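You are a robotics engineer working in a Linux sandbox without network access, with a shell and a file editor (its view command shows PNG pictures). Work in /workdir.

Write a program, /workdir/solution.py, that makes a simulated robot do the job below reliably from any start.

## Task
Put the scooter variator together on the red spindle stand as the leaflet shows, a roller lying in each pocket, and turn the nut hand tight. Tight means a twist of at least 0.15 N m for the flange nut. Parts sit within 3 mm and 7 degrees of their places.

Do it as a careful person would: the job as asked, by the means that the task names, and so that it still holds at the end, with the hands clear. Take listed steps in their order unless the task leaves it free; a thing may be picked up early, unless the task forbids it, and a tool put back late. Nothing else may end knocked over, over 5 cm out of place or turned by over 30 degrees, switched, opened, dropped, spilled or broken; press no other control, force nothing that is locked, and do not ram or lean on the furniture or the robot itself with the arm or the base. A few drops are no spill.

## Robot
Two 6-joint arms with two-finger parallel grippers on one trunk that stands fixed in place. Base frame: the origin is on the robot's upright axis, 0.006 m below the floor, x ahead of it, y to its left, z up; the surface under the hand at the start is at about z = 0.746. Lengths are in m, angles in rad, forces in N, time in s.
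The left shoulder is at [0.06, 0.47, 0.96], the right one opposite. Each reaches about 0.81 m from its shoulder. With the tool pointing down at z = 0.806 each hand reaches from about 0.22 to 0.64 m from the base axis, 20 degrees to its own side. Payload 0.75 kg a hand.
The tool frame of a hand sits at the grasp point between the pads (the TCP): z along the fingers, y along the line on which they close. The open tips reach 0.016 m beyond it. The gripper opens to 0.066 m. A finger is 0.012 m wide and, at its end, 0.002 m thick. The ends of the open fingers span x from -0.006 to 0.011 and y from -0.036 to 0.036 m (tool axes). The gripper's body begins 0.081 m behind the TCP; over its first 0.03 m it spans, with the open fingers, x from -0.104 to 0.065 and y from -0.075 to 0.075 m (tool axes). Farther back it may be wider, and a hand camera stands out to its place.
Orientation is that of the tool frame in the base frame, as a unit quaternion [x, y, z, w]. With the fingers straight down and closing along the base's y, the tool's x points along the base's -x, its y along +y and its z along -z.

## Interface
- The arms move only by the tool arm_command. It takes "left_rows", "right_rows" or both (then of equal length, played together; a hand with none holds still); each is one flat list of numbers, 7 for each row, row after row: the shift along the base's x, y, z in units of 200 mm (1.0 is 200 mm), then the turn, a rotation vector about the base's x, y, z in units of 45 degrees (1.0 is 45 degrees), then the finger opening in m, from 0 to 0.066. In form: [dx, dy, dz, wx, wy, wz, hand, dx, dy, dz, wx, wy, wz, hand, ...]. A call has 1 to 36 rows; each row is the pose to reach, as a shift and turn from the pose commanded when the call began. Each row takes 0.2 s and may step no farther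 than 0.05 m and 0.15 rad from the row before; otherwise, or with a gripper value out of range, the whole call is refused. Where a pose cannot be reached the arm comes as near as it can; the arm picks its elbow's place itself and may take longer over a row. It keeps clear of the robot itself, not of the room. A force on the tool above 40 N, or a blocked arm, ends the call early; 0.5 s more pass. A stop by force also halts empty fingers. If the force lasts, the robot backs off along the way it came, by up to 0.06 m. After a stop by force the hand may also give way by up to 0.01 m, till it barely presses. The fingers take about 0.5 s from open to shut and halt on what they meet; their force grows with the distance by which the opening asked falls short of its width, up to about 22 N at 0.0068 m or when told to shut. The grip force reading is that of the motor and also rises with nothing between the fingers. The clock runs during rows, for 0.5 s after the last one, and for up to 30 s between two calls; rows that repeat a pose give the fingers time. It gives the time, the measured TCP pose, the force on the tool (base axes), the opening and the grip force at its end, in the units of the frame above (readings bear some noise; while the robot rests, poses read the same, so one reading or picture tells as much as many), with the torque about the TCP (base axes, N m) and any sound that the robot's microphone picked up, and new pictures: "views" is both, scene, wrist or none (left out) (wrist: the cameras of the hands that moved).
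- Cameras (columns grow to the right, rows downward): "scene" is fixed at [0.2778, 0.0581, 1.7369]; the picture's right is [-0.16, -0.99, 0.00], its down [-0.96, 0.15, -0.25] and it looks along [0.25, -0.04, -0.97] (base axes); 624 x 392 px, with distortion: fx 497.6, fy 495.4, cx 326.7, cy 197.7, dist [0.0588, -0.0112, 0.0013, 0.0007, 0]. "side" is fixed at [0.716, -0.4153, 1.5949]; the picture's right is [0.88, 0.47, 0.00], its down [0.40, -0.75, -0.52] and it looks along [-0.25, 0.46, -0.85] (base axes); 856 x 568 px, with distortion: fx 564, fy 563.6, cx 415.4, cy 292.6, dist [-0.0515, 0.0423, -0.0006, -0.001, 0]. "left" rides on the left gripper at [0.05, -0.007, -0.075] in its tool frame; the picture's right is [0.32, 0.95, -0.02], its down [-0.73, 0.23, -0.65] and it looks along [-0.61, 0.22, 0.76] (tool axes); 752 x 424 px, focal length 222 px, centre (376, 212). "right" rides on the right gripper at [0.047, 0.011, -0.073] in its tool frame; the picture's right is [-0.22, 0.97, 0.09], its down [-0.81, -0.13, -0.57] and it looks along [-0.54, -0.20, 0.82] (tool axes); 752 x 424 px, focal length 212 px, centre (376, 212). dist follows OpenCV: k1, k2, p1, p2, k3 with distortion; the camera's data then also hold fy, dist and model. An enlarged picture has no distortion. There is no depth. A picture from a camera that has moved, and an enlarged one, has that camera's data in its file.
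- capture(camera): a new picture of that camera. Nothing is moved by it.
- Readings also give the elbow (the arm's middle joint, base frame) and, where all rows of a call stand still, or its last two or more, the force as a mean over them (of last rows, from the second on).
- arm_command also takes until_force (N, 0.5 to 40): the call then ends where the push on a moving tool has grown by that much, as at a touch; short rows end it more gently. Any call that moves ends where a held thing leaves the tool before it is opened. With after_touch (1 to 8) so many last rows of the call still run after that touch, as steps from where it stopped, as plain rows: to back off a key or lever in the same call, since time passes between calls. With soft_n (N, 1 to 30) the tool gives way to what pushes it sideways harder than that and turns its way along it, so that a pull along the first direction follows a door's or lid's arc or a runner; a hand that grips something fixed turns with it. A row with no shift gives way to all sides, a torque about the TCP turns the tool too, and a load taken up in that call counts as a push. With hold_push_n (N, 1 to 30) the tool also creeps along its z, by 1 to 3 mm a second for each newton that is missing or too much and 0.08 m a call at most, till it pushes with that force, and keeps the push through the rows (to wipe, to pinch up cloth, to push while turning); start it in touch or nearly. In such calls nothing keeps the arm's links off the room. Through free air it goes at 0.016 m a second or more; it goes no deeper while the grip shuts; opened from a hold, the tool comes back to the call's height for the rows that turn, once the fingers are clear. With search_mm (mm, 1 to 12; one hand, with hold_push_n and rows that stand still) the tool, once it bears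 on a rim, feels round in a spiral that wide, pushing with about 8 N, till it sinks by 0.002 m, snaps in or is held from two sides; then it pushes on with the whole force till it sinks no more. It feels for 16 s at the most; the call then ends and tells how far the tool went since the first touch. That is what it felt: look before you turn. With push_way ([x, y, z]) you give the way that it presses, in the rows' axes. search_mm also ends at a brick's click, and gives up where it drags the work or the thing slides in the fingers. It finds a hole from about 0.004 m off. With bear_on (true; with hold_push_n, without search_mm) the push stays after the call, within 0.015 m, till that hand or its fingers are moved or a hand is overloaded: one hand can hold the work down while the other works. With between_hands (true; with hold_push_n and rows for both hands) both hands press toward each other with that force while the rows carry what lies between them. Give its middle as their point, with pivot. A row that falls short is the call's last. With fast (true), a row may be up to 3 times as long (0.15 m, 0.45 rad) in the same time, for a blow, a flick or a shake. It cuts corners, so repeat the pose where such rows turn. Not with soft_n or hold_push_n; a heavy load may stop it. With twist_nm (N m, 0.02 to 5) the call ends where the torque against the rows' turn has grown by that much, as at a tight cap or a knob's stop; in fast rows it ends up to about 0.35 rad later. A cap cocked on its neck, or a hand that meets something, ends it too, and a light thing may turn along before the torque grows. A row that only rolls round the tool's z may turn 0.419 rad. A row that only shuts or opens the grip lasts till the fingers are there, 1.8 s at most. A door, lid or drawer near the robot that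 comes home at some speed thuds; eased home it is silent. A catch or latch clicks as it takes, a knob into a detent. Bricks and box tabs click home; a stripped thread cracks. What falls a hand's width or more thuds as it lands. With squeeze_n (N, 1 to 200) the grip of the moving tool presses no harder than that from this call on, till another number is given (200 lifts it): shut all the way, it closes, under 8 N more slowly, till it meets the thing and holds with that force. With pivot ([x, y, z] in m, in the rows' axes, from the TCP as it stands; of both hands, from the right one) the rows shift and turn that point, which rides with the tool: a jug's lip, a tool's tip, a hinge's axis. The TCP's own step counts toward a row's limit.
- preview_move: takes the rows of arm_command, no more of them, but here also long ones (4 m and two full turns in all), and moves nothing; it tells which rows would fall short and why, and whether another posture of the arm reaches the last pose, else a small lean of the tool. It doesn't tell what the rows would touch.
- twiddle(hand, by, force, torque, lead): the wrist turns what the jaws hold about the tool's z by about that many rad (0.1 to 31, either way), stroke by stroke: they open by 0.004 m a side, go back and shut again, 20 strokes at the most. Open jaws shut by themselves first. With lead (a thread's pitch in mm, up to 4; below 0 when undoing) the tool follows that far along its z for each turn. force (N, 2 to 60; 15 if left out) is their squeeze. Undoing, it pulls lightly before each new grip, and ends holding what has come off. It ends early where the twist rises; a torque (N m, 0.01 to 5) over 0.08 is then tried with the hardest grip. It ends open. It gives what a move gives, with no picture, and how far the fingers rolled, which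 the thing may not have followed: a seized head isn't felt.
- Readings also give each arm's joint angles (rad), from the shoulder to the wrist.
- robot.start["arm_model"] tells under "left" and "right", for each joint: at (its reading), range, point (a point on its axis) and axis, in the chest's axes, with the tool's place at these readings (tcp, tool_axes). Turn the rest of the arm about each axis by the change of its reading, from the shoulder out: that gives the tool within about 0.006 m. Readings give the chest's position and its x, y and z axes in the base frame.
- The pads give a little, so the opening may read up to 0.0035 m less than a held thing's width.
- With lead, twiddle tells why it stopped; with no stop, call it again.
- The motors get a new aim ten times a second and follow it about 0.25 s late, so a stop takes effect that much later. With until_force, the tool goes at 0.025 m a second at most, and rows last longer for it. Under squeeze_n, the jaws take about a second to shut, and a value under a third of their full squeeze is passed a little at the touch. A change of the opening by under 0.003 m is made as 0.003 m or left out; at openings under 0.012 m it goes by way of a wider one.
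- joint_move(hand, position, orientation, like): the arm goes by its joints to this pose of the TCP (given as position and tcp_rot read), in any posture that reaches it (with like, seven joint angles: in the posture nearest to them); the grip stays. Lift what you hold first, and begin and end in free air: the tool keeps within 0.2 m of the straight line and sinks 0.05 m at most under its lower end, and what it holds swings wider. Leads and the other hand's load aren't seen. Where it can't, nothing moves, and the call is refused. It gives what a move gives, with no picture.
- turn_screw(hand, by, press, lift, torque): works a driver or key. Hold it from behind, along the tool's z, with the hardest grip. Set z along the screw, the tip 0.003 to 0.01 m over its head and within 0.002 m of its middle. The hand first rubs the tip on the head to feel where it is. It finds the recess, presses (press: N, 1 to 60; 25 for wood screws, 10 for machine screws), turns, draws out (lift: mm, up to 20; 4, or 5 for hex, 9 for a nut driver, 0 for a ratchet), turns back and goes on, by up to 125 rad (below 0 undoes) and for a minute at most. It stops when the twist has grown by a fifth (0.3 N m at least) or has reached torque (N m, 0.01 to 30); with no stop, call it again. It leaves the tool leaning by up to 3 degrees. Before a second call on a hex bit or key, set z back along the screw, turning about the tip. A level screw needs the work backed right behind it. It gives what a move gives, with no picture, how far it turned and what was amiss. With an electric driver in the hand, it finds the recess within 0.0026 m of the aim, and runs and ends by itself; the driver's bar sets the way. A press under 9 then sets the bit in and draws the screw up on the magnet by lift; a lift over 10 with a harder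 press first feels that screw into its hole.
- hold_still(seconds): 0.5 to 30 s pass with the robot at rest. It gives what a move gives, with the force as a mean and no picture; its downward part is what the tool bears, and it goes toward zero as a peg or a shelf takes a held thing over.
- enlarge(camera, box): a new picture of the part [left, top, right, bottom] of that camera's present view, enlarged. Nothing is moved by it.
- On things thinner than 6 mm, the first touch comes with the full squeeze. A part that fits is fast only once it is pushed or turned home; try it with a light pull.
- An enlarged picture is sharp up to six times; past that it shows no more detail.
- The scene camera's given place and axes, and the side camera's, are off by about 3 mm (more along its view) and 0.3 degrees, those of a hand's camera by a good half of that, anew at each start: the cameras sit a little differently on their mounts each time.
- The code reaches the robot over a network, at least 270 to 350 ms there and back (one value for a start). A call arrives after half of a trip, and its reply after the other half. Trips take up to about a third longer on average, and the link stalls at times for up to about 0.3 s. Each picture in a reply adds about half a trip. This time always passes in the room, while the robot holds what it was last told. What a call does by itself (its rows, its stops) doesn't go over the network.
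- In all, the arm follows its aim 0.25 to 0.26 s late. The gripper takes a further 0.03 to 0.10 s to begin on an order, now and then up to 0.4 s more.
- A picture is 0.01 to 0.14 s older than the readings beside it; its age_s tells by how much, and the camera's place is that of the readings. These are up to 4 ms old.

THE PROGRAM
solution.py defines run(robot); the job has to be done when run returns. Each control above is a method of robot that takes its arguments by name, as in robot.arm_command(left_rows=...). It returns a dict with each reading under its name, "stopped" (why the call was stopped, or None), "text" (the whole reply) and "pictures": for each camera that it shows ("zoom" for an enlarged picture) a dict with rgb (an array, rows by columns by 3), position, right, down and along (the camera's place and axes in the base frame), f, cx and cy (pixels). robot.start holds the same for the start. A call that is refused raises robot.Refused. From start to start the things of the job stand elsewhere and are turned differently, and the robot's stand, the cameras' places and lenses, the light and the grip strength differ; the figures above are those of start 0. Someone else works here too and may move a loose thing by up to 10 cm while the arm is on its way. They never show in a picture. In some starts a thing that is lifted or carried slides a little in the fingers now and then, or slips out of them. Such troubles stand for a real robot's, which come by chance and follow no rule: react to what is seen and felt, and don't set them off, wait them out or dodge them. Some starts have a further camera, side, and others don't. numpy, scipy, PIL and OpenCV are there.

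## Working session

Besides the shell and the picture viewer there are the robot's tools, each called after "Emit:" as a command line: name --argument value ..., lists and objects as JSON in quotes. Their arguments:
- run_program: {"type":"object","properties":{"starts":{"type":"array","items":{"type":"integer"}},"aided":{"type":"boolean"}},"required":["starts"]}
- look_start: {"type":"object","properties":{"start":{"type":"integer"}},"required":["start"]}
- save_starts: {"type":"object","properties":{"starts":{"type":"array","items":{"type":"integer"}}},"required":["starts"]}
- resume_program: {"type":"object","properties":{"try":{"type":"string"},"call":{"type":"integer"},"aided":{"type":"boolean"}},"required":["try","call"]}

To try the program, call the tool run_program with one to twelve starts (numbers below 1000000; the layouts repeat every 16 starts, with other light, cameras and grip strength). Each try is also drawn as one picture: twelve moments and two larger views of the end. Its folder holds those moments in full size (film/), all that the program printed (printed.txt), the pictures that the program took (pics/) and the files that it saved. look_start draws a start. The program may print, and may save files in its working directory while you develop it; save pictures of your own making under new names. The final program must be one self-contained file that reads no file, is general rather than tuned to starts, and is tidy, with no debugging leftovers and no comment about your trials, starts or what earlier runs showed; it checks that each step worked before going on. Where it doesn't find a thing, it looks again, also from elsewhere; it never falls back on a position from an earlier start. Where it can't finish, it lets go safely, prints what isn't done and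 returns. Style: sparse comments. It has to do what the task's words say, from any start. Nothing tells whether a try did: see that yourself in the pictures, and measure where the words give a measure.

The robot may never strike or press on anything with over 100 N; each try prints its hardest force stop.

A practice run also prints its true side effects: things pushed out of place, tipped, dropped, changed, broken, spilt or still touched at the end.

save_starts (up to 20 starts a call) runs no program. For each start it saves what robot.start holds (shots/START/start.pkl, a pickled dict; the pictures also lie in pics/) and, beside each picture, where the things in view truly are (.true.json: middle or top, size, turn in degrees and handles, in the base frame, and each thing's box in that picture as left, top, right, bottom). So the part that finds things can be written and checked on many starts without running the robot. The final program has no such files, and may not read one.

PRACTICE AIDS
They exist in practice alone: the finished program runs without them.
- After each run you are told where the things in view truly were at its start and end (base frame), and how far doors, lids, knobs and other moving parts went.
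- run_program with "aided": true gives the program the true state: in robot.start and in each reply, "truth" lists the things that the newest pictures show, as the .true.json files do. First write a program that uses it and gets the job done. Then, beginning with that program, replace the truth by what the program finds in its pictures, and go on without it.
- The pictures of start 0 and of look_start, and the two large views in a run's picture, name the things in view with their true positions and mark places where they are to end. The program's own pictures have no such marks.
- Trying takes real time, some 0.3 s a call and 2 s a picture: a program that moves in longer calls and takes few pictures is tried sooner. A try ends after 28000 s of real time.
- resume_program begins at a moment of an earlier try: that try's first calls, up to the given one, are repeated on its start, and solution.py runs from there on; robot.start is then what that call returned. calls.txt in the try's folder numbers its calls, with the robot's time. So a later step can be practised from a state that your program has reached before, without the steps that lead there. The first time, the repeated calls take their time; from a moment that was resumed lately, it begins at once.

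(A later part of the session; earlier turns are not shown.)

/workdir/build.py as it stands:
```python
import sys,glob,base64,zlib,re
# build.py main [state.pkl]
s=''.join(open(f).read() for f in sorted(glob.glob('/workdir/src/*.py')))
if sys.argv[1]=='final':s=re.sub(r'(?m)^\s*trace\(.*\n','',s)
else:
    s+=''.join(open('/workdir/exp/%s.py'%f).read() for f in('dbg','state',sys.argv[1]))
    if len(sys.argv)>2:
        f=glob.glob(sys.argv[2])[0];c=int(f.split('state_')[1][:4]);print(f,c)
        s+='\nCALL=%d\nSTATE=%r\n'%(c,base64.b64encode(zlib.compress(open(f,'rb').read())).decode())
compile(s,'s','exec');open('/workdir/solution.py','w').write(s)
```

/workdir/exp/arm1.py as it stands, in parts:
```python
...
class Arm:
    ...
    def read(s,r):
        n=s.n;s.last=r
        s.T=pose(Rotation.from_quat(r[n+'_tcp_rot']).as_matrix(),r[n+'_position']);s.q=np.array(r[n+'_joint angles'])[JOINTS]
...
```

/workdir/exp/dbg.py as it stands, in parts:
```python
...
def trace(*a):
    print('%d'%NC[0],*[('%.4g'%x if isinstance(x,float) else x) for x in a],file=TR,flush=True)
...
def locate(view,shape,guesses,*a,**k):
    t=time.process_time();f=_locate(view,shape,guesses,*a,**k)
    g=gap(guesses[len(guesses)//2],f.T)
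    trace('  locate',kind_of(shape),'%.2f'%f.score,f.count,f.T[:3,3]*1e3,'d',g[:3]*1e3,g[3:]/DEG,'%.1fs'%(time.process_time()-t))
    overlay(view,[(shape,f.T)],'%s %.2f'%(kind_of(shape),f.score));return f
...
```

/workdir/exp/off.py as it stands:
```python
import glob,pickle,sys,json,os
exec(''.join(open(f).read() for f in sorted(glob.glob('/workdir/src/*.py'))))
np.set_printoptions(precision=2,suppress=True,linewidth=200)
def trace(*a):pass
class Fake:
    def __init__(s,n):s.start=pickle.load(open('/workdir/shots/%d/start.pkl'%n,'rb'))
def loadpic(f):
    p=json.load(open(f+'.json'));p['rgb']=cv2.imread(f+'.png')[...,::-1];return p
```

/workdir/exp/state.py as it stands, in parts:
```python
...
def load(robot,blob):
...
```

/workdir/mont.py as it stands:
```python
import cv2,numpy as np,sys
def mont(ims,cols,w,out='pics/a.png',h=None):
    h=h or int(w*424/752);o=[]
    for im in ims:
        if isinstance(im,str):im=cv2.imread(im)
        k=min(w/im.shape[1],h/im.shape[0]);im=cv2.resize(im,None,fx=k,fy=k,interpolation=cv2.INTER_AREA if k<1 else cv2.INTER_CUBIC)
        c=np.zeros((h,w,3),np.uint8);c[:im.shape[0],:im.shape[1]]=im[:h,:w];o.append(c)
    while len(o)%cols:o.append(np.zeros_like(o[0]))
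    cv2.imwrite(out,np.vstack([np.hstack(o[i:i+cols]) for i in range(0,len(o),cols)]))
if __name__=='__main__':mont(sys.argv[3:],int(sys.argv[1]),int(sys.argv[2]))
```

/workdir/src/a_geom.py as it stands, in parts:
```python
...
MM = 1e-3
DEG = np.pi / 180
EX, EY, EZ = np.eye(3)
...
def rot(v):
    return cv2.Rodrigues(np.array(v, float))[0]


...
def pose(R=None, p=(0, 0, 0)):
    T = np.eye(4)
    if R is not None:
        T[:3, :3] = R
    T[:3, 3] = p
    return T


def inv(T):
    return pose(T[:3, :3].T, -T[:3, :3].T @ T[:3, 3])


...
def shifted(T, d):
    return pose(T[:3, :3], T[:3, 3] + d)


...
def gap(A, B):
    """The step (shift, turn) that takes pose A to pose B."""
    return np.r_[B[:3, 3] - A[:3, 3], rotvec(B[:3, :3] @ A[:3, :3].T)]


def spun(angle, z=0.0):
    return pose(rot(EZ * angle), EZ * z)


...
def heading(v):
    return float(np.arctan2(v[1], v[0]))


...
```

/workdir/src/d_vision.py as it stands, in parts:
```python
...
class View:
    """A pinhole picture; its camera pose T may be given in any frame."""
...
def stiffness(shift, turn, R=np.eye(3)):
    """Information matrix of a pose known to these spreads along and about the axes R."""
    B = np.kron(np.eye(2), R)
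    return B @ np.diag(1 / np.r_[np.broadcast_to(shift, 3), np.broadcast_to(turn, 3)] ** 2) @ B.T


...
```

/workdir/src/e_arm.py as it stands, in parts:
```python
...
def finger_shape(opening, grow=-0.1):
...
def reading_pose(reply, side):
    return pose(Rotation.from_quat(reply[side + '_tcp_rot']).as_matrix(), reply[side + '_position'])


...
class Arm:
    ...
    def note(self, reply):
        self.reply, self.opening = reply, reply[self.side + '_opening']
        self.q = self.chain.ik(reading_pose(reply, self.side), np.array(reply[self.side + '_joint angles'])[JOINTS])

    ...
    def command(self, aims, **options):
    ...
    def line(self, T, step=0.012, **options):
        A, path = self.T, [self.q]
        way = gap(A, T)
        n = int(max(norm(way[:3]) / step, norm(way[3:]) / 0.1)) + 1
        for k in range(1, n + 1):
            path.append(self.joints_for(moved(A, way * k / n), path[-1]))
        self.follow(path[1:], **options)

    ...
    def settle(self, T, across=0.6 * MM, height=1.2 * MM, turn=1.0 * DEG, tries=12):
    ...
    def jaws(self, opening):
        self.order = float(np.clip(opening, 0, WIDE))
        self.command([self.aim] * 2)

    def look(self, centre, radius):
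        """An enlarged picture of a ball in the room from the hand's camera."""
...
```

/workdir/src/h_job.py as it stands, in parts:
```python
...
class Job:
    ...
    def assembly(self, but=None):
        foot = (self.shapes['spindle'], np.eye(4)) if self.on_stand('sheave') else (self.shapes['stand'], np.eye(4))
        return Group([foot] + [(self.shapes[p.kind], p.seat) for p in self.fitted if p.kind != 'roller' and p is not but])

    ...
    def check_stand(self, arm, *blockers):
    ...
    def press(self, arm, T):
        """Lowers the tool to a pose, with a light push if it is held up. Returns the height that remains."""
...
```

```bash
cd /workdir && sed -n '/===== plate/,$p' runs/015_start4/trace.txt | grep -v "hold change" | cut -c1-130 | awk '/===== piece/{n++} n<2||/=====|RESULT|entry|before/||m{print} /===== spacer/{m=1}' ; ls runs/015_start4/state*|tail -2; tail -2 runs/015_start4/calls.txt; head -2 runs/015_start4/calls.txt
```

```text
368 ===== plate
371   locate plate 0.86 435 [697.2 213.4 754.5] d [ 1.6 -1.1 -1.4] [ 4.7  1.6 -0.5] 0.5s
371 grasp plate 0.7878 30.36 [0.4 1.1 0.7 0.  0.8 0.2] (np.float64(0.02438008305824272), True) 0
374   locate plate 0.86 403 [697.1 213.6 754.7] d [-0.   0.2  0.2] [ 0.  0. -0.] 0.1s
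374 grasp plate 0.7869 30.36 [0.4 1.1 0.7 0.  0.8 0.2] (np.float64(0.02438008305824272), True) 0
378 shut 23.2 24.38 33.3
380   locate plate 0.82 323 [689.8 216.9 771.4] d [ 0.2  0.4 -0. ] [-0.  -0.1  0. ] 0.2s
385   locate plate 0.80 324 [315.6  -3.1 850.5] d [-0.  0. -0.] [0.  0.  0.1] 0.1s
389 entry 36 [-0.   0.3  0.6 -5.2 -2.3  0.1] [1.1, -3.1, -2.0]
390 press 7.561 [ 0.3 -0.3  7.3 -3.3 -0.6  2.6] [-0.7, 3.0, 2.0] 0.0232
391 press 0 [ 1.5 -1.   6.2 -6.8 -8.8 -6.2] [-2.3, 3.1, 11.6] 0.0232
392 press 0.1534 [ 0.7  0.7 -0.6  2.5  2.6  0.3] [-1.0, 0.4, 2.5] 0.0232
393 entry 20 [-0.4 -0.5 -0.1  1.7 -1.6  0.1] [1.4, -3.8, -1.5]
394 press 13.51 [-0.1  0.1 15.7  1.2 -1.3  2.1] [-1.3, 1.9, 5.1] 0.0232
395 press 7.705 [ 0.4  0.5  9.8  1.3 -1.2  2.3] [-2.9, 3.2, 7.5] 0.0232
396 press 1.805 [ 0.5  0.4  9.5  0.9 -6.7  7. ] [-6.9, 11.1, 16.3] 0.0232
397 press 3.459 [ 0.4  0.4  9.3  3.3 -7.3  5.6] [-6.6, 12.1, 13.7] 0.0232
398 press 0.2546 [ 0.5  0.3  9.1  1.1 -8.7  5.2] [-7.1, 10.7, 16.5] 0.0232
400   locate plate 0.83 312 [315.7  -4.1 824. ] d [-1.3  0.6  0.5] [ 2.3  4.9 -1. ] 0.1s
404 entry 20 [-0.1  0.4 -0.5 13.5  8.6  6.3] [0.1, -1.6, -2.0]
405 press 13.08 [ 0.  -0.4 15.1  2.2 -0.   2.9] [-3.6, 5.0, 8.3] 0.0232
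406 press 7.125 [ 0.1 -0.5 15.  -0.2 -5.8  0.5] [-7.9, 9.0, 14.9] 0.0232
407 press 8.992 [  0.   -0.5  15.   -0.4 -10.2  -1.5] [-5.9, 8.6, 13.1] 0.0232
408 press 5.967 [  0.1  -0.4  14.8  -6.9 -16.8   1.2] [-8.2, 12.4, 16.8] 0.0232
410   locate plate 0.82 313 [316.   -4.5 824.3] d [-0.4  0.2  0. ] [ 0.9  1.8 -0. ] 0.1s
411 entry 20 [-0.5 -0.5 -1.4 16.1 14.2  9.5] [-0.8, 4.9, 1.7]
412 press 12.17 [ 0.3  0.3 15.   2.2 -9.1 -0.2] [-5.2, 6.4, 13.6] 0.0232
413 press 7.028 [  0.4   0.2  14.9   0.1 -12.3   3.8] [-10.2, 15.4, 17.4] 0.0232
414 press 8.896 [  0.3   0.2  14.8   3.6 -11.3   0.7] [-8.6, 12.6, 14.2] 0.0232
415 press 5.811 [  0.5   0.2  14.8  -1.5 -14.5   1.1] [-10.1, 14.2, 19.9] 0.0232
417   locate plate 0.82 314 [317.   -4.7 823.6] d [-0.2  0.1 -0.1] [ 0.6  0.9 -0.1] 0.1s
418 entry 20 [ 0.8  0.1 -0.6  5.2 13.9  2.2] [-1.8, 4.2, 2.6]
419 press 12.97 [-0.9 -0.2 15.1  6.3 -2.1 -2.8] [-3.1, 4.1, 7.0] 0.0232
420 press 7.149 [ -0.8  -0.3  15.   -1.5 -12.8  -4.6] [-8.3, 10.4, 16.1] 0.0232
421 press 8.973 [-0.8 -0.4 14.9  3.3 -7.7 -3.3] [-9.8, 18.4, 12.3] 0.0232
422 press 5.91 [ -0.7  -0.3  14.9  -4.7 -12.1  -1.6] [-9.7, 14.1, 16.8] 0.0232
424   locate plate 0.81 314 [316.9  -4.3 824.6] d [-0.2  0.1 -0.1] [ 0.6  1.1 -0.2] 0.1s
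426 entry 20 [-0.7  0.3  0.3 13.8 10.1  3.7] [0.3, 1.5, -3.3]
427 press 13.9 [ 0.6 -0.1 14.6  3.2 -2.4  3.1] [-0.8, 2.6, 5.7] 0.0232
428 press 6.586 [ 0.7 -0.3 14.4  0.8 -8.9  0.4] [-6.5, 9.1, 14.5] 0.0232
429 press 8.443 [ 0.1  0.  14.2  7.9 -6.9 -5.9] [-5.5, 11.9, 12.1] 0.0232
430 press 5.171 [0.1 0.6 4.1 8.1 3.2 0.4] [-1.9, 3.1, 2.3] 0.0232
431 press 0 [0.2 0.3 0.8 1.8 1.1 5. ] [0.5, 0.1, 2.1] 0.0232
432   locate plate 0.75 247 [316.6  -3.4 800.4] d [-0.1  0.  -0. ] [ 0.   0.2 -0.1] 0.1s
432 before release [-0.3  1.1  0.6  3.   4.5  3.2]
437   locate group 0.81 558 [316.9  -4.6 743.6] d [-0.1 -0.1  0. ] [-0.1 -0.  -0. ] 0.1s
438   locate plate 0.84 331 [316.7  -4.4 797.5] d [ -0.2   0.1 -21.1] [ 0.1 -0.1  0.4] 0.1s
438 RESULT plate 0.8413 [-0.2  0.1 -2.3] [ 0.1 -0.1  0.4]
441   locate group 0.73 914 [316.8  -4.6 743.3] d [-0.1 -0.  -0.2] [-0.3 -0.1  0.1] 0.1s
441 ===== piece
444   locate piece 0.98 115 [ 405.5 -257.7  755.6] d [-1.4  8.7 -2.7] [89.5  5.   5.9] 0.4s
444 grasp piece 0.0715 0.4573 [ 0.6  0.5  1.8 -0.1  0.8  0.4] (np.float64(0.01781621454256199), True) 0
447   locate piece 0.81 201 [ 405.5 -257.8  755.5] d [ 0.1 -0.  -0.1] [-0.2 -1.  -0.3] 0.1s
447 grasp piece 0.09055 0.7494 [ 0.6  0.5  1.8 -0.1  0.8  0.4] (np.float64(0.01781621454256199), True) 0
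450 shut 16.6 17.82 32.9
452   locate piece 0.68 125 [ 405.  -258.5  777.8] d [ 0.6 -0.1 -0.7] [-0.1 -0.3 -0.4] 0.1s
459   locate piece 0.65 124 [306.5  32.1 816. ] d [-0. -0.  0.] [-0.2  0.2  0.2] 0.1s
460   locate group 0.68 505 [316.9  -4.6 743.3] d [ 0.1  0.  -0.1] [-0.3 -0.1 -0.1] 0.1s
462 entry 17.5 [ 0.3  0.1  0.1 -7.5  5.1 -2.6] [-2.0, -4.0, -3.6]
463 press 1.017 [ 0.   1.1  3.6  0.7 -3.7 -1.2] [4.3, 10.1, 0.6] 0.0166
464 press 0 [-0.3  0.5 -0.3  1.9 -2.2  0.8] [-0.7, 0.2, 0.0] 0.0166
466 entry 8 [ 0.  -0.2 -0.2 -2.  -4.2  0.9] [2.3, 5.1, 1.5]
467 press 2.066 [-1.3 -0.4  0.6 -2.2  5.5  1.3] [-6.9, -12.1, 1.1] 0.0166
468   locate piece 0.89 81 [304.   30.2 795.7] d [ 0.  -1.1  1.3] [-1.9 -0.2  0.2] 0.1s
468 before release [ -1.6  -1.4   1.3 -35.7   2.3   4.5]
473   locate group 0.72 852 [315.7  -4.3 743.5] d [-1.2  0.2  0.2] [-0.   0.5  1.6] 0.1s
474   locate piece 0.86 116 [303.7  30.6 792.9] d [ 0.3 -0.9 -9.2] [-0.   0.1  0.4] 0.1s
474 RESULT piece 0.8621 [ 0.3 -0.9 -1.7] [-0.   0.1  0.4]
474 ===== piece
494 entry 17.5 [-0.1  0.   1.6  2.8 -2.1  2.3] [1.2, 2.2, 4.1]
497 entry 8 [-0.3 -0.2  1.5 -2.   3.1  1.2] [3.2, 5.9, -4.4]
500 before release [0.7 0.2 1.  0.4 5.9 3.7]
506 RESULT piece 0.9624 [ 0.3  1.2 -0.8] [ 2.4  2.5 -0.6]
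506 ===== piece
528 entry 17.5 [ -0.4  -0.3  -0.8 -10.5   4.8  -2.7] [-3.1, -4.7, 2.0]
532 entry 8 [-0.3  0.3 -0.3 -3.  -0.4  1.6] [0.3, 0.7, -5.2]
536 before release [ 0.5  0.9 -3.   1.2  2.9  0.2]
542 RESULT piece 0.8561 [-0.8  0.1 -1.6] [-0.2  0.  -0.4]
545 ===== spacer
548   locate spacer 0.87 244 [486.1 155.  755.2] d [-4.  -0.4 -0.9] [-6.  34.3  0. ] 0.2s
548 grasp spacer 0.007193 0.1469 [ 0.6  0.9  1.2 -0.   1.1  0. ] (np.float64(0.02438008305824272), True) 0
551   locate spacer 0.84 257 [486.3 155.6 755.3] d [0.1 0.6 0. ] [0.  0.  2.8] 0.1s
551 grasp spacer 0.00652 0.155 [ 0.6  0.9  1.2 -0.   1.1  0. ] (np.float64(0.02438008305824272), True) 0
555 shut 23 24.38 32.7
557   locate spacer 0.84 213 [485.9 155.2 777.7] d [-0.2  0.   0.1] [ 0.2  0.2 -0. ] 0.1s
561   locate spacer 0.87 213 [316.6  -3.8 846.9] d [ 0.  -0.  -0.1] [-0.1 -0.  -0. ] 0.1s
562   locate group 0.63 850 [316.9  -4.1 741.5] d [0.1 0.  0.2] [ 0.1 -0.1 -0.1] 0.2s
563 entry 20 [-0.3  0.2  0.3 -3.5 -1.2  1. ] [1.0, -1.1, 2.8]
564 press 7.328 [-0.2  0.3  6.3  3.7  4.   1.2] [-1.1, 3.2, 2.1] 0.023
565 press 0 [ 0.2 -0.3  0.1  2.8  2.2  1.4] [0.7, 0.1, 3.3] 0.023
565 entry 4 [ 0.2 -0.3  0.1  2.8  2.2  1.4] [0.7, 0.1, 3.3]
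566 press 0 [-0.1  0.1  1.   0.2  1.3  1.7] [0.6, -1.8, 3.0] 0.023
567 press 0 [-0.2  0.   0.2 -0.7 -0.5  1.8] [0.8, -1.6, -0.7] 0.023
568   locate spacer 0.82 164 [316.8  -4.  812.7] d [ 0. -0. -0.] [-0.  -0.1 -0.1] 0.1s
568 before release [-0.1  0.1  0.  -1.3 -1.6  1.3]
573   locate group 0.60 1098 [316.7  -4.3 741.2] d [-0.2 -0.2 -0.3] [ 0.1 -0.   0.1] 0.2s
574   locate spacer 0.81 218 [316.5  -4.1 812.6] d [-0.2  0.2 -3.6] [0.6 0.6 1. ] 0.1s
574 RESULT spacer 0.8113 [-0.2  0.2  0.2] [0.6 0.6 1. ]
574 ===== nut
577   locate nut 0.79 269 [463.5  97.6 754.7] d [-4.3 -0.1 -1.4] [-12.9  32.6  22.1] 0.4s
577 grasp nut 0.02493 0.1435 [ 0.7  0.9  1.  -0.   1.2 -0.4] (np.float64(0.01781621454256199), True) 0
580   locate nut 0.76 288 [463.5  97.8 755. ] d [0.1 0.2 0.3] [-0.3  0.  -0.1] 0.1s
580 grasp nut 0.02845 0.01155 [ 0.7  0.9  1.  -0.   1.2 -0.4] (np.float64(0.01781621454256199), True) 0
584 shut 16.7 17.82 32.8
586   locate nut 0.84 170 [464.   97.2 778.2] d [ 0.2  0.1 -0.4] [ 0.2 -0.1 -0. ] 0.1s
590   locate nut 0.85 170 [315.2  -2.4 845.2] d [-0.   0.1 -0.1] [ 0.1 -0.1  0.1] 0.1s
591   locate group 0.61 1074 [316.2  -4.1 741.7] d [-0.5  0.1  0.6] [-0.1  0.1  0. ] 0.3s
596 entry 11 [ 0.3 -0.1  1.2 -7.1 -5.  -1.2] [0.3, -0.2, 3.6]
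597 press 0 [ 0.1  0.4 -1.5  1.1  1.   1.8] [-3.6, 6.5, 0.4] 0.0167
598   locate nut 0.88 156 [316.1  -3.4 826.5] d [ 0.  0. -0.] [ 0.1 -0.2 -0.3] 0.1s
598 before release [-0.   0.7  5.1  3.6 -1.4 -4.6]
runs/015_start4/state_0574_nut.pkl
runs/015_start4/state_0598_end.pkl
597 976.0 s arm_command
598 976.3 s enlarge
1 1.0 s joint_move
2 5.2 s arm_command
```

```bash
cd /workdir && cat > exp/nut1.py <<'E'
def rest(job):
    a=job.arm;p=job.held
    def rep(s):trace(s,'nut',gap(job.axle,a.T@p.hold)[:3]/job.k,'q',a.q*1.0,a.reply['left_force'],a.reply['left_moment'],a.opening,a.reply['left_grip_force'])
    job.press(a,shifted(a.T,-EZ*.009));rep('pressed')
    a.line(shifted(a.T,EZ*.0003),learn=False);rep('eased')
    for i in range(4):
        a.note(job.robot.twiddle(hand='left',by=10,lead=1.5,torque=.3));rep('twiddled')
        a.aim=reading_pose(a.reply,'left')
        T=pose((a.T@p.hold)[:3,:3],np.r_[job.stand[:2,3],(a.T@p.hold)[2,3]])
        v=a.look(T[:3,3],.02);v.blockers.append((job.assembly(),job.axle))
        f=locate(v,job.shapes['nut'],[T@spun(x*DEG) for x in range(0,60,10)],.005,stiffness(.003,5*DEG));trace(gap(job.axle,f.T)[:3]/job.k)
E
python3 build.py nut1 'runs/015_start4/state_*end*'
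```

```text
runs/015_start4/state_0598_end.pkl 598
```

Emit:
resume_program --try "015_start4" --call 598

```text
start 4: the program ran to its end; ended at 1240 s after 12 calls; force stops 0; side effects: the hand isn't clear of cv nut; picture: runs/016_start4/film.png
truly, at the start (base frame, m): spindle stand middle [0.462, -0.038, 0.79], turned -104.0 degrees; drive boss middle [0.519, 0.041, 0.756], turned 158.0 degrees; sliding sheave middle [0.43, 0.259, 0.769], turned 16.0 degrees; blue roller middle [0.458, -0.179, 0.764], turned -101.0 degrees; blue roller middle [0.438, -0.254, 0.764], turned -79.0 degrees; blue roller middle [0.478, -0.205, 0.764], turned -90.0 degrees; blue roller middle [0.474, -0.262, 0.764], turned -87.0 degrees; blue roller middle [0.542, -0.185, 0.764], turned -90.0 degrees; blue roller middle [0.53, -0.273, 0.764], turned -106.0 degrees; ramp plate middle [0.698, 0.215, 0.762], turned 90.0 degrees; slide piece middle [0.566, -0.268, 0.763], turned 102.0 degrees; slide piece middle [0.411, -0.209, 0.763], turned 118.0 degrees; slide piece middle [0.406, -0.259, 0.763], turned 7.0 degrees; spacer middle [0.488, 0.155, 0.76], turned -28.0 degrees; flange nut middle [0.465, 0.097, 0.761], turned 143.0 degrees; sheave board middle [0.564, 0.164, 0.751], turned -111.0 degrees
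truly, at the end (base frame, m): spindle stand middle [0.318, -0.005, 0.79], turned -112.0 degrees; drive boss middle [0.318, -0.005, 0.786], turned -80.0 degrees; sliding sheave middle [0.318, -0.005, 0.792], turned -42.0 degrees; blue roller middle [0.313, -0.028, 0.789], turned -102.0 degrees; blue roller middle [0.324, 0.018, 0.789], turned -102.0 degrees; blue roller middle [0.296, -0.013, 0.789], turned -162.0 degrees; blue roller middle [0.341, 0.002, 0.789], turned -162.0 degrees; blue roller middle [0.336, -0.021, 0.79], turned -42.0 degrees; blue roller middle [0.3, 0.01, 0.789], turned -42.0 degrees; ramp plate middle [0.318, -0.005, 0.807], turned 78.0 degrees; slide piece middle [0.354, -0.013, 0.801], turned -12.0 degrees; slide piece middle [0.294, -0.033, 0.801], turned -132.0 degrees; slide piece middle [0.307, 0.03, 0.801], turned 108.0 degrees; spacer middle [0.318, -0.005, 0.818], turned -148.0 degrees; flange nut middle [0.318, -0.005, 0.829], turned -5.0 degrees; sheave board middle [0.564, 0.164, 0.751], turned -111.0 degrees
real 388 cpu 2 mem 130
```

```bash
cd /workdir && cut -c1-420 runs/016_start4/trace.txt
```

```text
599 press 1 [ 0.5 -0.   9.  -6.7 -4.5  1.3] [-1.7, 2.8, 13.6] 0.0167
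600 press 2.999 [ 0.4 -0.   9.  -6.7 -4.5  1.3] [-4.0, 9.1, 9.7] 0.0167
601 press -0.001468 [ 0.5 -0.1  9.  -9.5 -4.6  1.3] [-7.1, 12.4, 13.2] 0.0167
601 pressed nut [ 0.6  0.4 90.4] q [ 1.1  0.8  1.1 -0.   1.3  2.7] [-7.1, 12.4, 13.2] [0.05, -0.06, -0.01] 0.0167 32.9
602 eased nut [ 0.4  0.6 90.4] q [ 1.1  0.8  1.1 -0.   1.3  2.7] [5.7, -10.8, 1.8] [0.23, 0.22, 0.01] 0.0167 32.9
603    > twiddle fingers rolled: 7.261 | strokes: 5
603 twiddled nut [ 0.  -1.1 93.8] q [ 1.1  0.8  1.1 -0.   1.3 -2.7] [-2.0, 4.1, 0.2] [0.05, 0.02, 0.0] 0.0657 0.1
604   locate nut 0.87 273 [315.3  -3.1 825.3] d [-0.9  1.  -4.4] [  1.1   0.2 -28.2] 0.3s
604 [-1.   1.1 89.1]
605    > twiddle fingers rolled: 4.747 | strokes: 3
605 twiddled nut [-1.2  1.6 79.4] q [ 1.1  0.8  1.1 -0.   1.3 -2.6] [1.6, -2.2, 0.5] [0.12, 0.05, -0.02] 0.0661 0
606   locate nut 0.86 257 [315.4  -3.2 824.6] d [-0.8  1.   8.4] [0.  1.1 5.3] 0.2s
606 [-0.8  1.1 88.4]
607    > twiddle fingers rolled: 6.51 | strokes: 7
607 twiddled nut [-2.   2.1 78.6] q [ 1.1  0.8  1.1 -0.   1.2 -2.6] [2.7, -3.0, 0.8] [0.2, 0.07, 0.02] 0.0356 0.1
608   locate nut 0.88 249 [315.2  -3.1 823.5] d [-1.   1.   8.1] [  0.3   1.2 -13.3] 0.2s
608 [-1.1  1.1 87.2]
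609    > twiddle fingers rolled: 6.877 | strokes: 7
609 twiddled nut [-0.8  1.2 78. ] q [ 1.1  0.8  1.1 -0.   1.2 -2.6] [2.1, -2.5, 0.8] [0.23, 0.06, 0.02] 0.0362 0.1
610   locate nut 0.88 265 [315.1  -2.9 822.2] d [-1.1  1.2  7.3] [  0.7   1.1 -35.2] 0.2s
610 [-1.1  1.3 85.8]
```

```bash
cd /workdir && cat > exp/nut1.py <<'E'
def rest(job):
    a=job.arm;p=job.held
    def rep(s):trace(s,'nut',gap(job.axle,a.T@p.hold)[:3]/job.k,'q5 %.3f'%a.q[5],a.reply['left_force'],a.reply['left_moment'],a.opening,a.reply['left_grip_force'])
    def roll(angle,step,**k):
        n=int(abs(angle)/step)+1
        a.command([a.aim@spun(angle*(i+1)/n) for i in range(n)],**k)
    def see():
        T=pose((a.T@p.hold)[:3,:3],np.r_[job.stand[:2,3],(a.T@p.hold)[2,3]])
        v=a.look(T[:3,3],.02);v.blockers.append((job.assembly(),job.axle))
        f=locate(v,job.shapes['nut'],[T@spun(x*DEG) for x in range(-30,30,10)],.005,stiffness(.003,5*DEG));trace(gap(job.axle,f.T)[:3]/job.k)
        return pose(rot(EZ*heading(f.T[:3,0])),f.T[:3,3])
    a.line(shifted(a.T,-EZ*.003),learn=False);rep('pressed')
    for i in range(9):
        try:roll(300*DEG,.14,twist_nm=.08);rep('rolled')
        except Stopped:rep('stopped');break
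        a.jaws(.03);roll(-300*DEG,.14)
        T=see()@inv(p.hold);a.settle(T,.5*MM,1*MM);rep('settled');a.jaws(0);rep('shut')
    see()
    for i in range(24):
        roll(.02,.01);rep('more')
    see();job.check_stand(a)
E
python3 build.py nut1 'runs/015_start4/state_*end*'
```

```text
runs/015_start4/state_0598_end.pkl 598
```

Emit:
resume_program --try "015_start4" --call 598

```text
start 4: the program ran to its end; ended at 1208 s after 101 calls; force stops 0; side effects: cv nut is still touched; picture: runs/017_start4/film.png
truly, at the start (base frame, m): spindle stand middle [0.462, -0.038, 0.79], turned -104.0 degrees; drive boss middle [0.519, 0.041, 0.756], turned 158.0 degrees; sliding sheave middle [0.43, 0.259, 0.769], turned 16.0 degrees; blue roller middle [0.458, -0.179, 0.764], turned -101.0 degrees; blue roller middle [0.438, -0.254, 0.764], turned -79.0 degrees; blue roller middle [0.478, -0.205, 0.764], turned -90.0 degrees; blue roller middle [0.474, -0.262, 0.764], turned -87.0 degrees; blue roller middle [0.542, -0.185, 0.764], turned -90.0 degrees; blue roller middle [0.53, -0.273, 0.764], turned -106.0 degrees; ramp plate middle [0.698, 0.215, 0.762], turned 90.0 degrees; slide piece middle [0.566, -0.268, 0.763], turned 102.0 degrees; slide piece middle [0.411, -0.209, 0.763], turned 118.0 degrees; slide piece middle [0.406, -0.259, 0.763], turned 7.0 degrees; spacer middle [0.488, 0.155, 0.76], turned -28.0 degrees; flange nut middle [0.465, 0.097, 0.761], turned 143.0 degrees; sheave board middle [0.564, 0.164, 0.751], turned -111.0 degrees
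truly, at the end (base frame, m): spindle stand middle [0.316, -0.005, 0.79], turned -113.0 degrees; sliding sheave middle [0.316, -0.005, 0.792], turned -49.0 degrees; ramp plate middle [0.316, -0.005, 0.807], turned 70.0 degrees; slide piece middle [0.351, -0.017, 0.801], turned -20.0 degrees; slide piece middle [0.288, -0.029, 0.801], turned -139.0 degrees; slide piece middle [0.31, 0.032, 0.801], turned 101.0 degrees; spacer middle [0.316, -0.005, 0.818], turned -61.0 degrees; flange nut middle [0.316, -0.005, 0.828], turned -160.0 degrees; sheave board middle [0.564, 0.164, 0.751], turned -111.0 degrees; roller board middle [0.489, -0.251, 0.751], turned -93.0 degrees; yellow cloth middle [0.391, -0.566, 0.769], its own corners [[0.477, -0.632, 0.753], [0.462, -0.553, 0.747], [0.45, -0.472, 0.746], [0.307, -0.634, 0.747]], 24% lying open
real 520 cpu 5 mem 130
```

```bash
cd /workdir && d=$(ls -d runs/*_start4 | tail -1); echo $d; cut -c1-200 $d/trace.txt
```

```text
runs/017_start4
599 pressed nut [ 0.3  0.4 90.4] q5 2.736 [0.9, -2.3, 8.4] [0.27, 0.2, -0.03] 0.0167 33.3
601 rolled nut [-0.1  0.1 89.2] q5 -2.500 [-3.3, 5.1, 4.4] [-0.01, -0.07, 0.03] 0.0167 32.9
605   locate nut 0.85 266 [316.5  -3.5 825.8] d [0.3 0.6 8. ] [-0.4 -0.1  1. ] 0.2s
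605 [ 0.3  0.7 89.6]
615 settled nut [ 0.1  0.3 89.1] q5 2.746 [1.9, -3.8, -0.2] [0.24, 0.01, 0.01] 0.0299 0.1
616 shut nut [ 0.3  0.4 89.1] q5 2.746 [-4.0, 7.1, 0.1] [-0.19, -0.14, -0.02] 0.0167 33.1
618 rolled nut [-0.3  0.3 88.2] q5 -2.480 [-3.6, 5.8, -1.3] [-0.15, -0.12, -0.01] 0.0167 32.9
622   locate nut 0.84 270 [316.3  -3.7 824.9] d [ 0.1  0.5 -0.6] [0.2 0.2 1.1] 0.2s
622 [ 0.2  0.5 88.7]
623 settled nut [-0.3  0.3 89.3] q5 2.752 [-0.9, 4.0, -1.8] [-0.17, -0.1, -0.01] 0.0299 0.2
624 shut nut [ 0.   0.8 89.3] q5 2.754 [-0.2, 0.9, 0.5] [-0.03, -0.14, -0.06] 0.0167 33.4
626 rolled nut [-0.5  0.4 88.6] q5 -2.470 [-2.2, 3.4, -2.7] [0.08, -0.02, 0.01] 0.0167 33.1
630   locate nut 0.87 268 [315.9  -3.6 823.9] d [-0.2  0.5 -1.2] [-0.3  0.2  0.8] 0.2s
630 [-0.3  0.6 87.6]
633 settled nut [-0.1  1.1 86.9] q5 2.772 [0.9, -1.8, 3.0] [0.16, 0.09, -0.02] 0.0297 0.1
634 shut nut [-0.1  1.9 86. ] q5 2.771 [-4.0, 4.6, 3.5] [-0.03, -0.03, -0.02] 0.0167 32.9
636 rolled nut [-1.5  0.8 84.9] q5 -2.450 [-5.1, 7.0, 0.2] [-0.22, -0.01, 0.04] 0.0167 32.8
640   locate nut 0.85 268 [315.9  -3.4 822.8] d [-0.3  0.8  3.3] [-0.7 -0.2  0.9] 0.2s
640 [-0.3  0.8 86.4]
649 settled nut [-0.6  1.1 85.7] q5 2.782 [-4.9, 9.2, 0.5] [-0.12, -0.15, 0.0] 0.0299 0.1
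650 shut nut [-0.4  1.7 83.9] q5 2.783 [1.4, -2.7, 3.1] [0.32, 0.07, -0.03] 0.0167 32.4
652 rolled nut [-1.5  0.7 83. ] q5 -2.448 [-0.9, 1.5, 1.3] [-0.04, -0.18, 0.01] 0.0167 33
656   locate nut 0.83 268 [316.   -3.4 822. ] d [-0.1  0.7  2.9] [-0.9 -0.6  0.9] 0.2s
656 [-0.2  0.7 85.6]
661 settled nut [-0.   1.  84.5] q5 2.794 [2.2, -3.2, -2.2] [-0.2, -0.1, 0.01] 0.0299 0.1
662 shut nut [-0.6  1.9 84.3] q5 2.796 [-4.6, 7.5, -1.4] [-0.21, -0.21, -0.02] 0.0167 32.9
664 rolled nut [-3.2  1.5 83.3] q5 -2.435 [1.7, -3.6, 0.1] [-0.14, -0.1, 0.07] 0.0167 32.6
668   locate nut 0.81 232 [314.4  -3.  820.9] d [-1.8  1.1  0.8] [-0.7 -0.1  0.9] 0.2s
668 [-1.9  1.2 84.4]
670 settled nut [-2.1  1.7 84.8] q5 2.804 [4.5, -7.1, -3.7] [-0.04, -0.05, -0.02] 0.0299 0
671 shut nut [-2.   1.2 86.5] q5 2.802 [1.1, -1.0, -4.1] [-0.04, -0.21, 0.01] 0.0167 33.8
672    > arm_command stopped in row 12 (left hand): the torque grew by the amount asked; the commanded pose is now the measured one
672 stopped nut [-2.1  1.4 86.3] q5 1.242 [1.3, -1.1, -0.5] [0.12, 0.02, -0.2] 0.0167 33.3
673   locate nut 0.65 163 [313.9  -3.  821.2] d [-2.2  1.2 -1.5] [0.6 0.7 1. ] 0.2s
673 [-2.4  1.2 84.8]
674 more nut [-2.1  1.4 86.3] q5 1.248 [1.1, -1.1, 0.4] [0.09, 0.09, 0.08] 0.0167 33
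675 more nut [-2.1  1.4 86.3] q5 1.240 [1.2, -1.1, 0.3] [0.2, 0.05, 0.18] 0.0167 32.8
676 more nut [-2.1  1.3 86.3] q5 1.219 [0.5, -2.0, 0.2] [0.12, -0.04, 0.19] 0.0167 32.4
677 more nut [-2.1  1.3 86.3] q5 1.201 [0.5, -1.8, -0.2] [0.16, -0.02, 0.19] 0.0167 33.2
678 more nut [-2.1  1.3 86.3] q5 1.183 [0.1, -1.3, -0.8] [0.13, 0.0, 0.18] 0.0167 33.2
679 more nut [-2.1  1.3 86.3] q5 1.167 [0.3, -0.5, 0.0] [0.12, -0.08, 0.18] 0.0167 32.8
680 more nut [-2.1  1.3 86.3] q5 1.149 [-0.4, 0.3, 0.0] [0.04, -0.11, 0.22] 0.0167 32.7
681 more nut [-2.1  1.3 86.3] q5 1.131 [-0.8, -0.9, -0.4] [-0.04, -0.12, 0.23] 0.0167 33
682 more nut [-2.1  1.3 86.3] q5 1.113 [-0.4, 0.3, 0.8] [0.03, -0.11, 0.21] 0.0167 33.2
683 more nut [-2.1  1.3 86.3] q5 1.090 [-0.1, -1.5, 0.1] [0.15, -0.03, 0.26] 0.0167 33.3
684 more nut [-2.2  1.3 86.3] q5 1.067 [-2.5, 3.2, -0.3] [0.13, -0.06, 0.21] 0.0167 33.2
685 more nut [-2.2  1.3 86.3] q5 1.051 [0.0, 0.0, 0.3] [0.1, -0.03, 0.24] 0.0167 33.3
686 more nut [-2.1  1.3 86.3] q5 1.035 [0.1, -0.8, 0.5] [0.19, 0.07, 0.29] 0.0167 33.3
687 more nut [-2.2  1.3 86.3] q5 1.016 [0.0, -1.0, -0.8] [0.17, 0.01, 0.26] 0.0167 32.7
688 more nut [-2.2  1.1 86.4] q5 0.992 [0.9, -1.2, 0.8] [0.12, 0.04, 0.33] 0.0167 33.3
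689 more nut [-2.2  1.2 86.3] q5 0.980 [0.9, -1.5, 0.0] [0.1, 0.02, 0.36] 0.0167 33.1
690 more nut [-2.2  1.2 86.3] q5 0.959 [0.6, -0.7, 1.3] [0.07, 0.05, 0.33] 0.0167 32.3
691 more nut [-2.2  1.2 86.3] q5 0.941 [0.1, -0.6, -0.6] [-0.05, -0.05, 0.31] 0.0169 33.7
692 more nut [-2.2  1.1 86.4] q5 0.922 [3.6, -6.8, 0.7] [0.3, 0.05, 0.4] 0.0169 33.5
693 more nut [-2.4  1.2 86.4] q5 0.896 [-1.5, 1.8, 0.3] [0.25, -0.03, 0.37] 0.0169 33.1
694 more nut [-2.4  1.2 86.4] q5 0.883 [0.5, -2.0, 0.2] [0.23, -0.01, 0.39] 0.0169 33.2
695 more nut [-2.5  1.2 86.4] q5 0.861 [0.0, 0.0, 0.7] [0.07, -0.1, 0.42] 0.0169 33.1
696 more nut [-2.5  1.  86.4] q5 0.843 [-0.8, 0.4, -0.8] [-0.13, -0.12, 0.44] 0.0171 33.3
697 more nut [-2.5  1.  86.4] q5 0.823 [-0.4, 0.7, 0.2] [-0.19, -0.12, 0.43] 0.0171 33.3
698   locate nut 0.73 155 [314.6  -3.1 820.4] d [-1.6  1.1 -2.3] [ 0.5 -1.3  5.1] 0.2s
698 [-1.7  1.2 83.9]
699   locate group 0.58 1116 [314.   -3.2 740.5] d [-2.2  1.  -1.2] [-0.2  0.3 -8.8] 0.5s
```

```bash
cd /workdir && export OMP_NUM_THREADS=1; cat >> exp/off.py <<'E'
NAMES={'drive boss':'boss','sliding sheave':'sheave','blue roller':'roller','ramp plate':'plate','slide piece':'piece','spacer':'spacer','flange nut':'nut'}
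def tiles(d):
    D=pickle.load(open(d+'/tiles.pkl','rb'));V=[]
    for t in D['tiles']:
        v=View(dict(rgb=cv2.imdecode(t['png'],1),f=t['f'],cx=t['c'][0]+.5,cy=t['c'][1]+.5),t['T']);v.blockers=[(finger_shape(t['opening'],.7),t['tool'])];v.side=t['side'];V.append(v)
    return D,V
E
python3 - <<'E'
exec(open('exp/off.py').read())
from mont import mont
D,V=tiles('runs/014_start15')
mont([v.rgb[...,::-1] for v in V],4,480)
E
```

```text
(no output)
```

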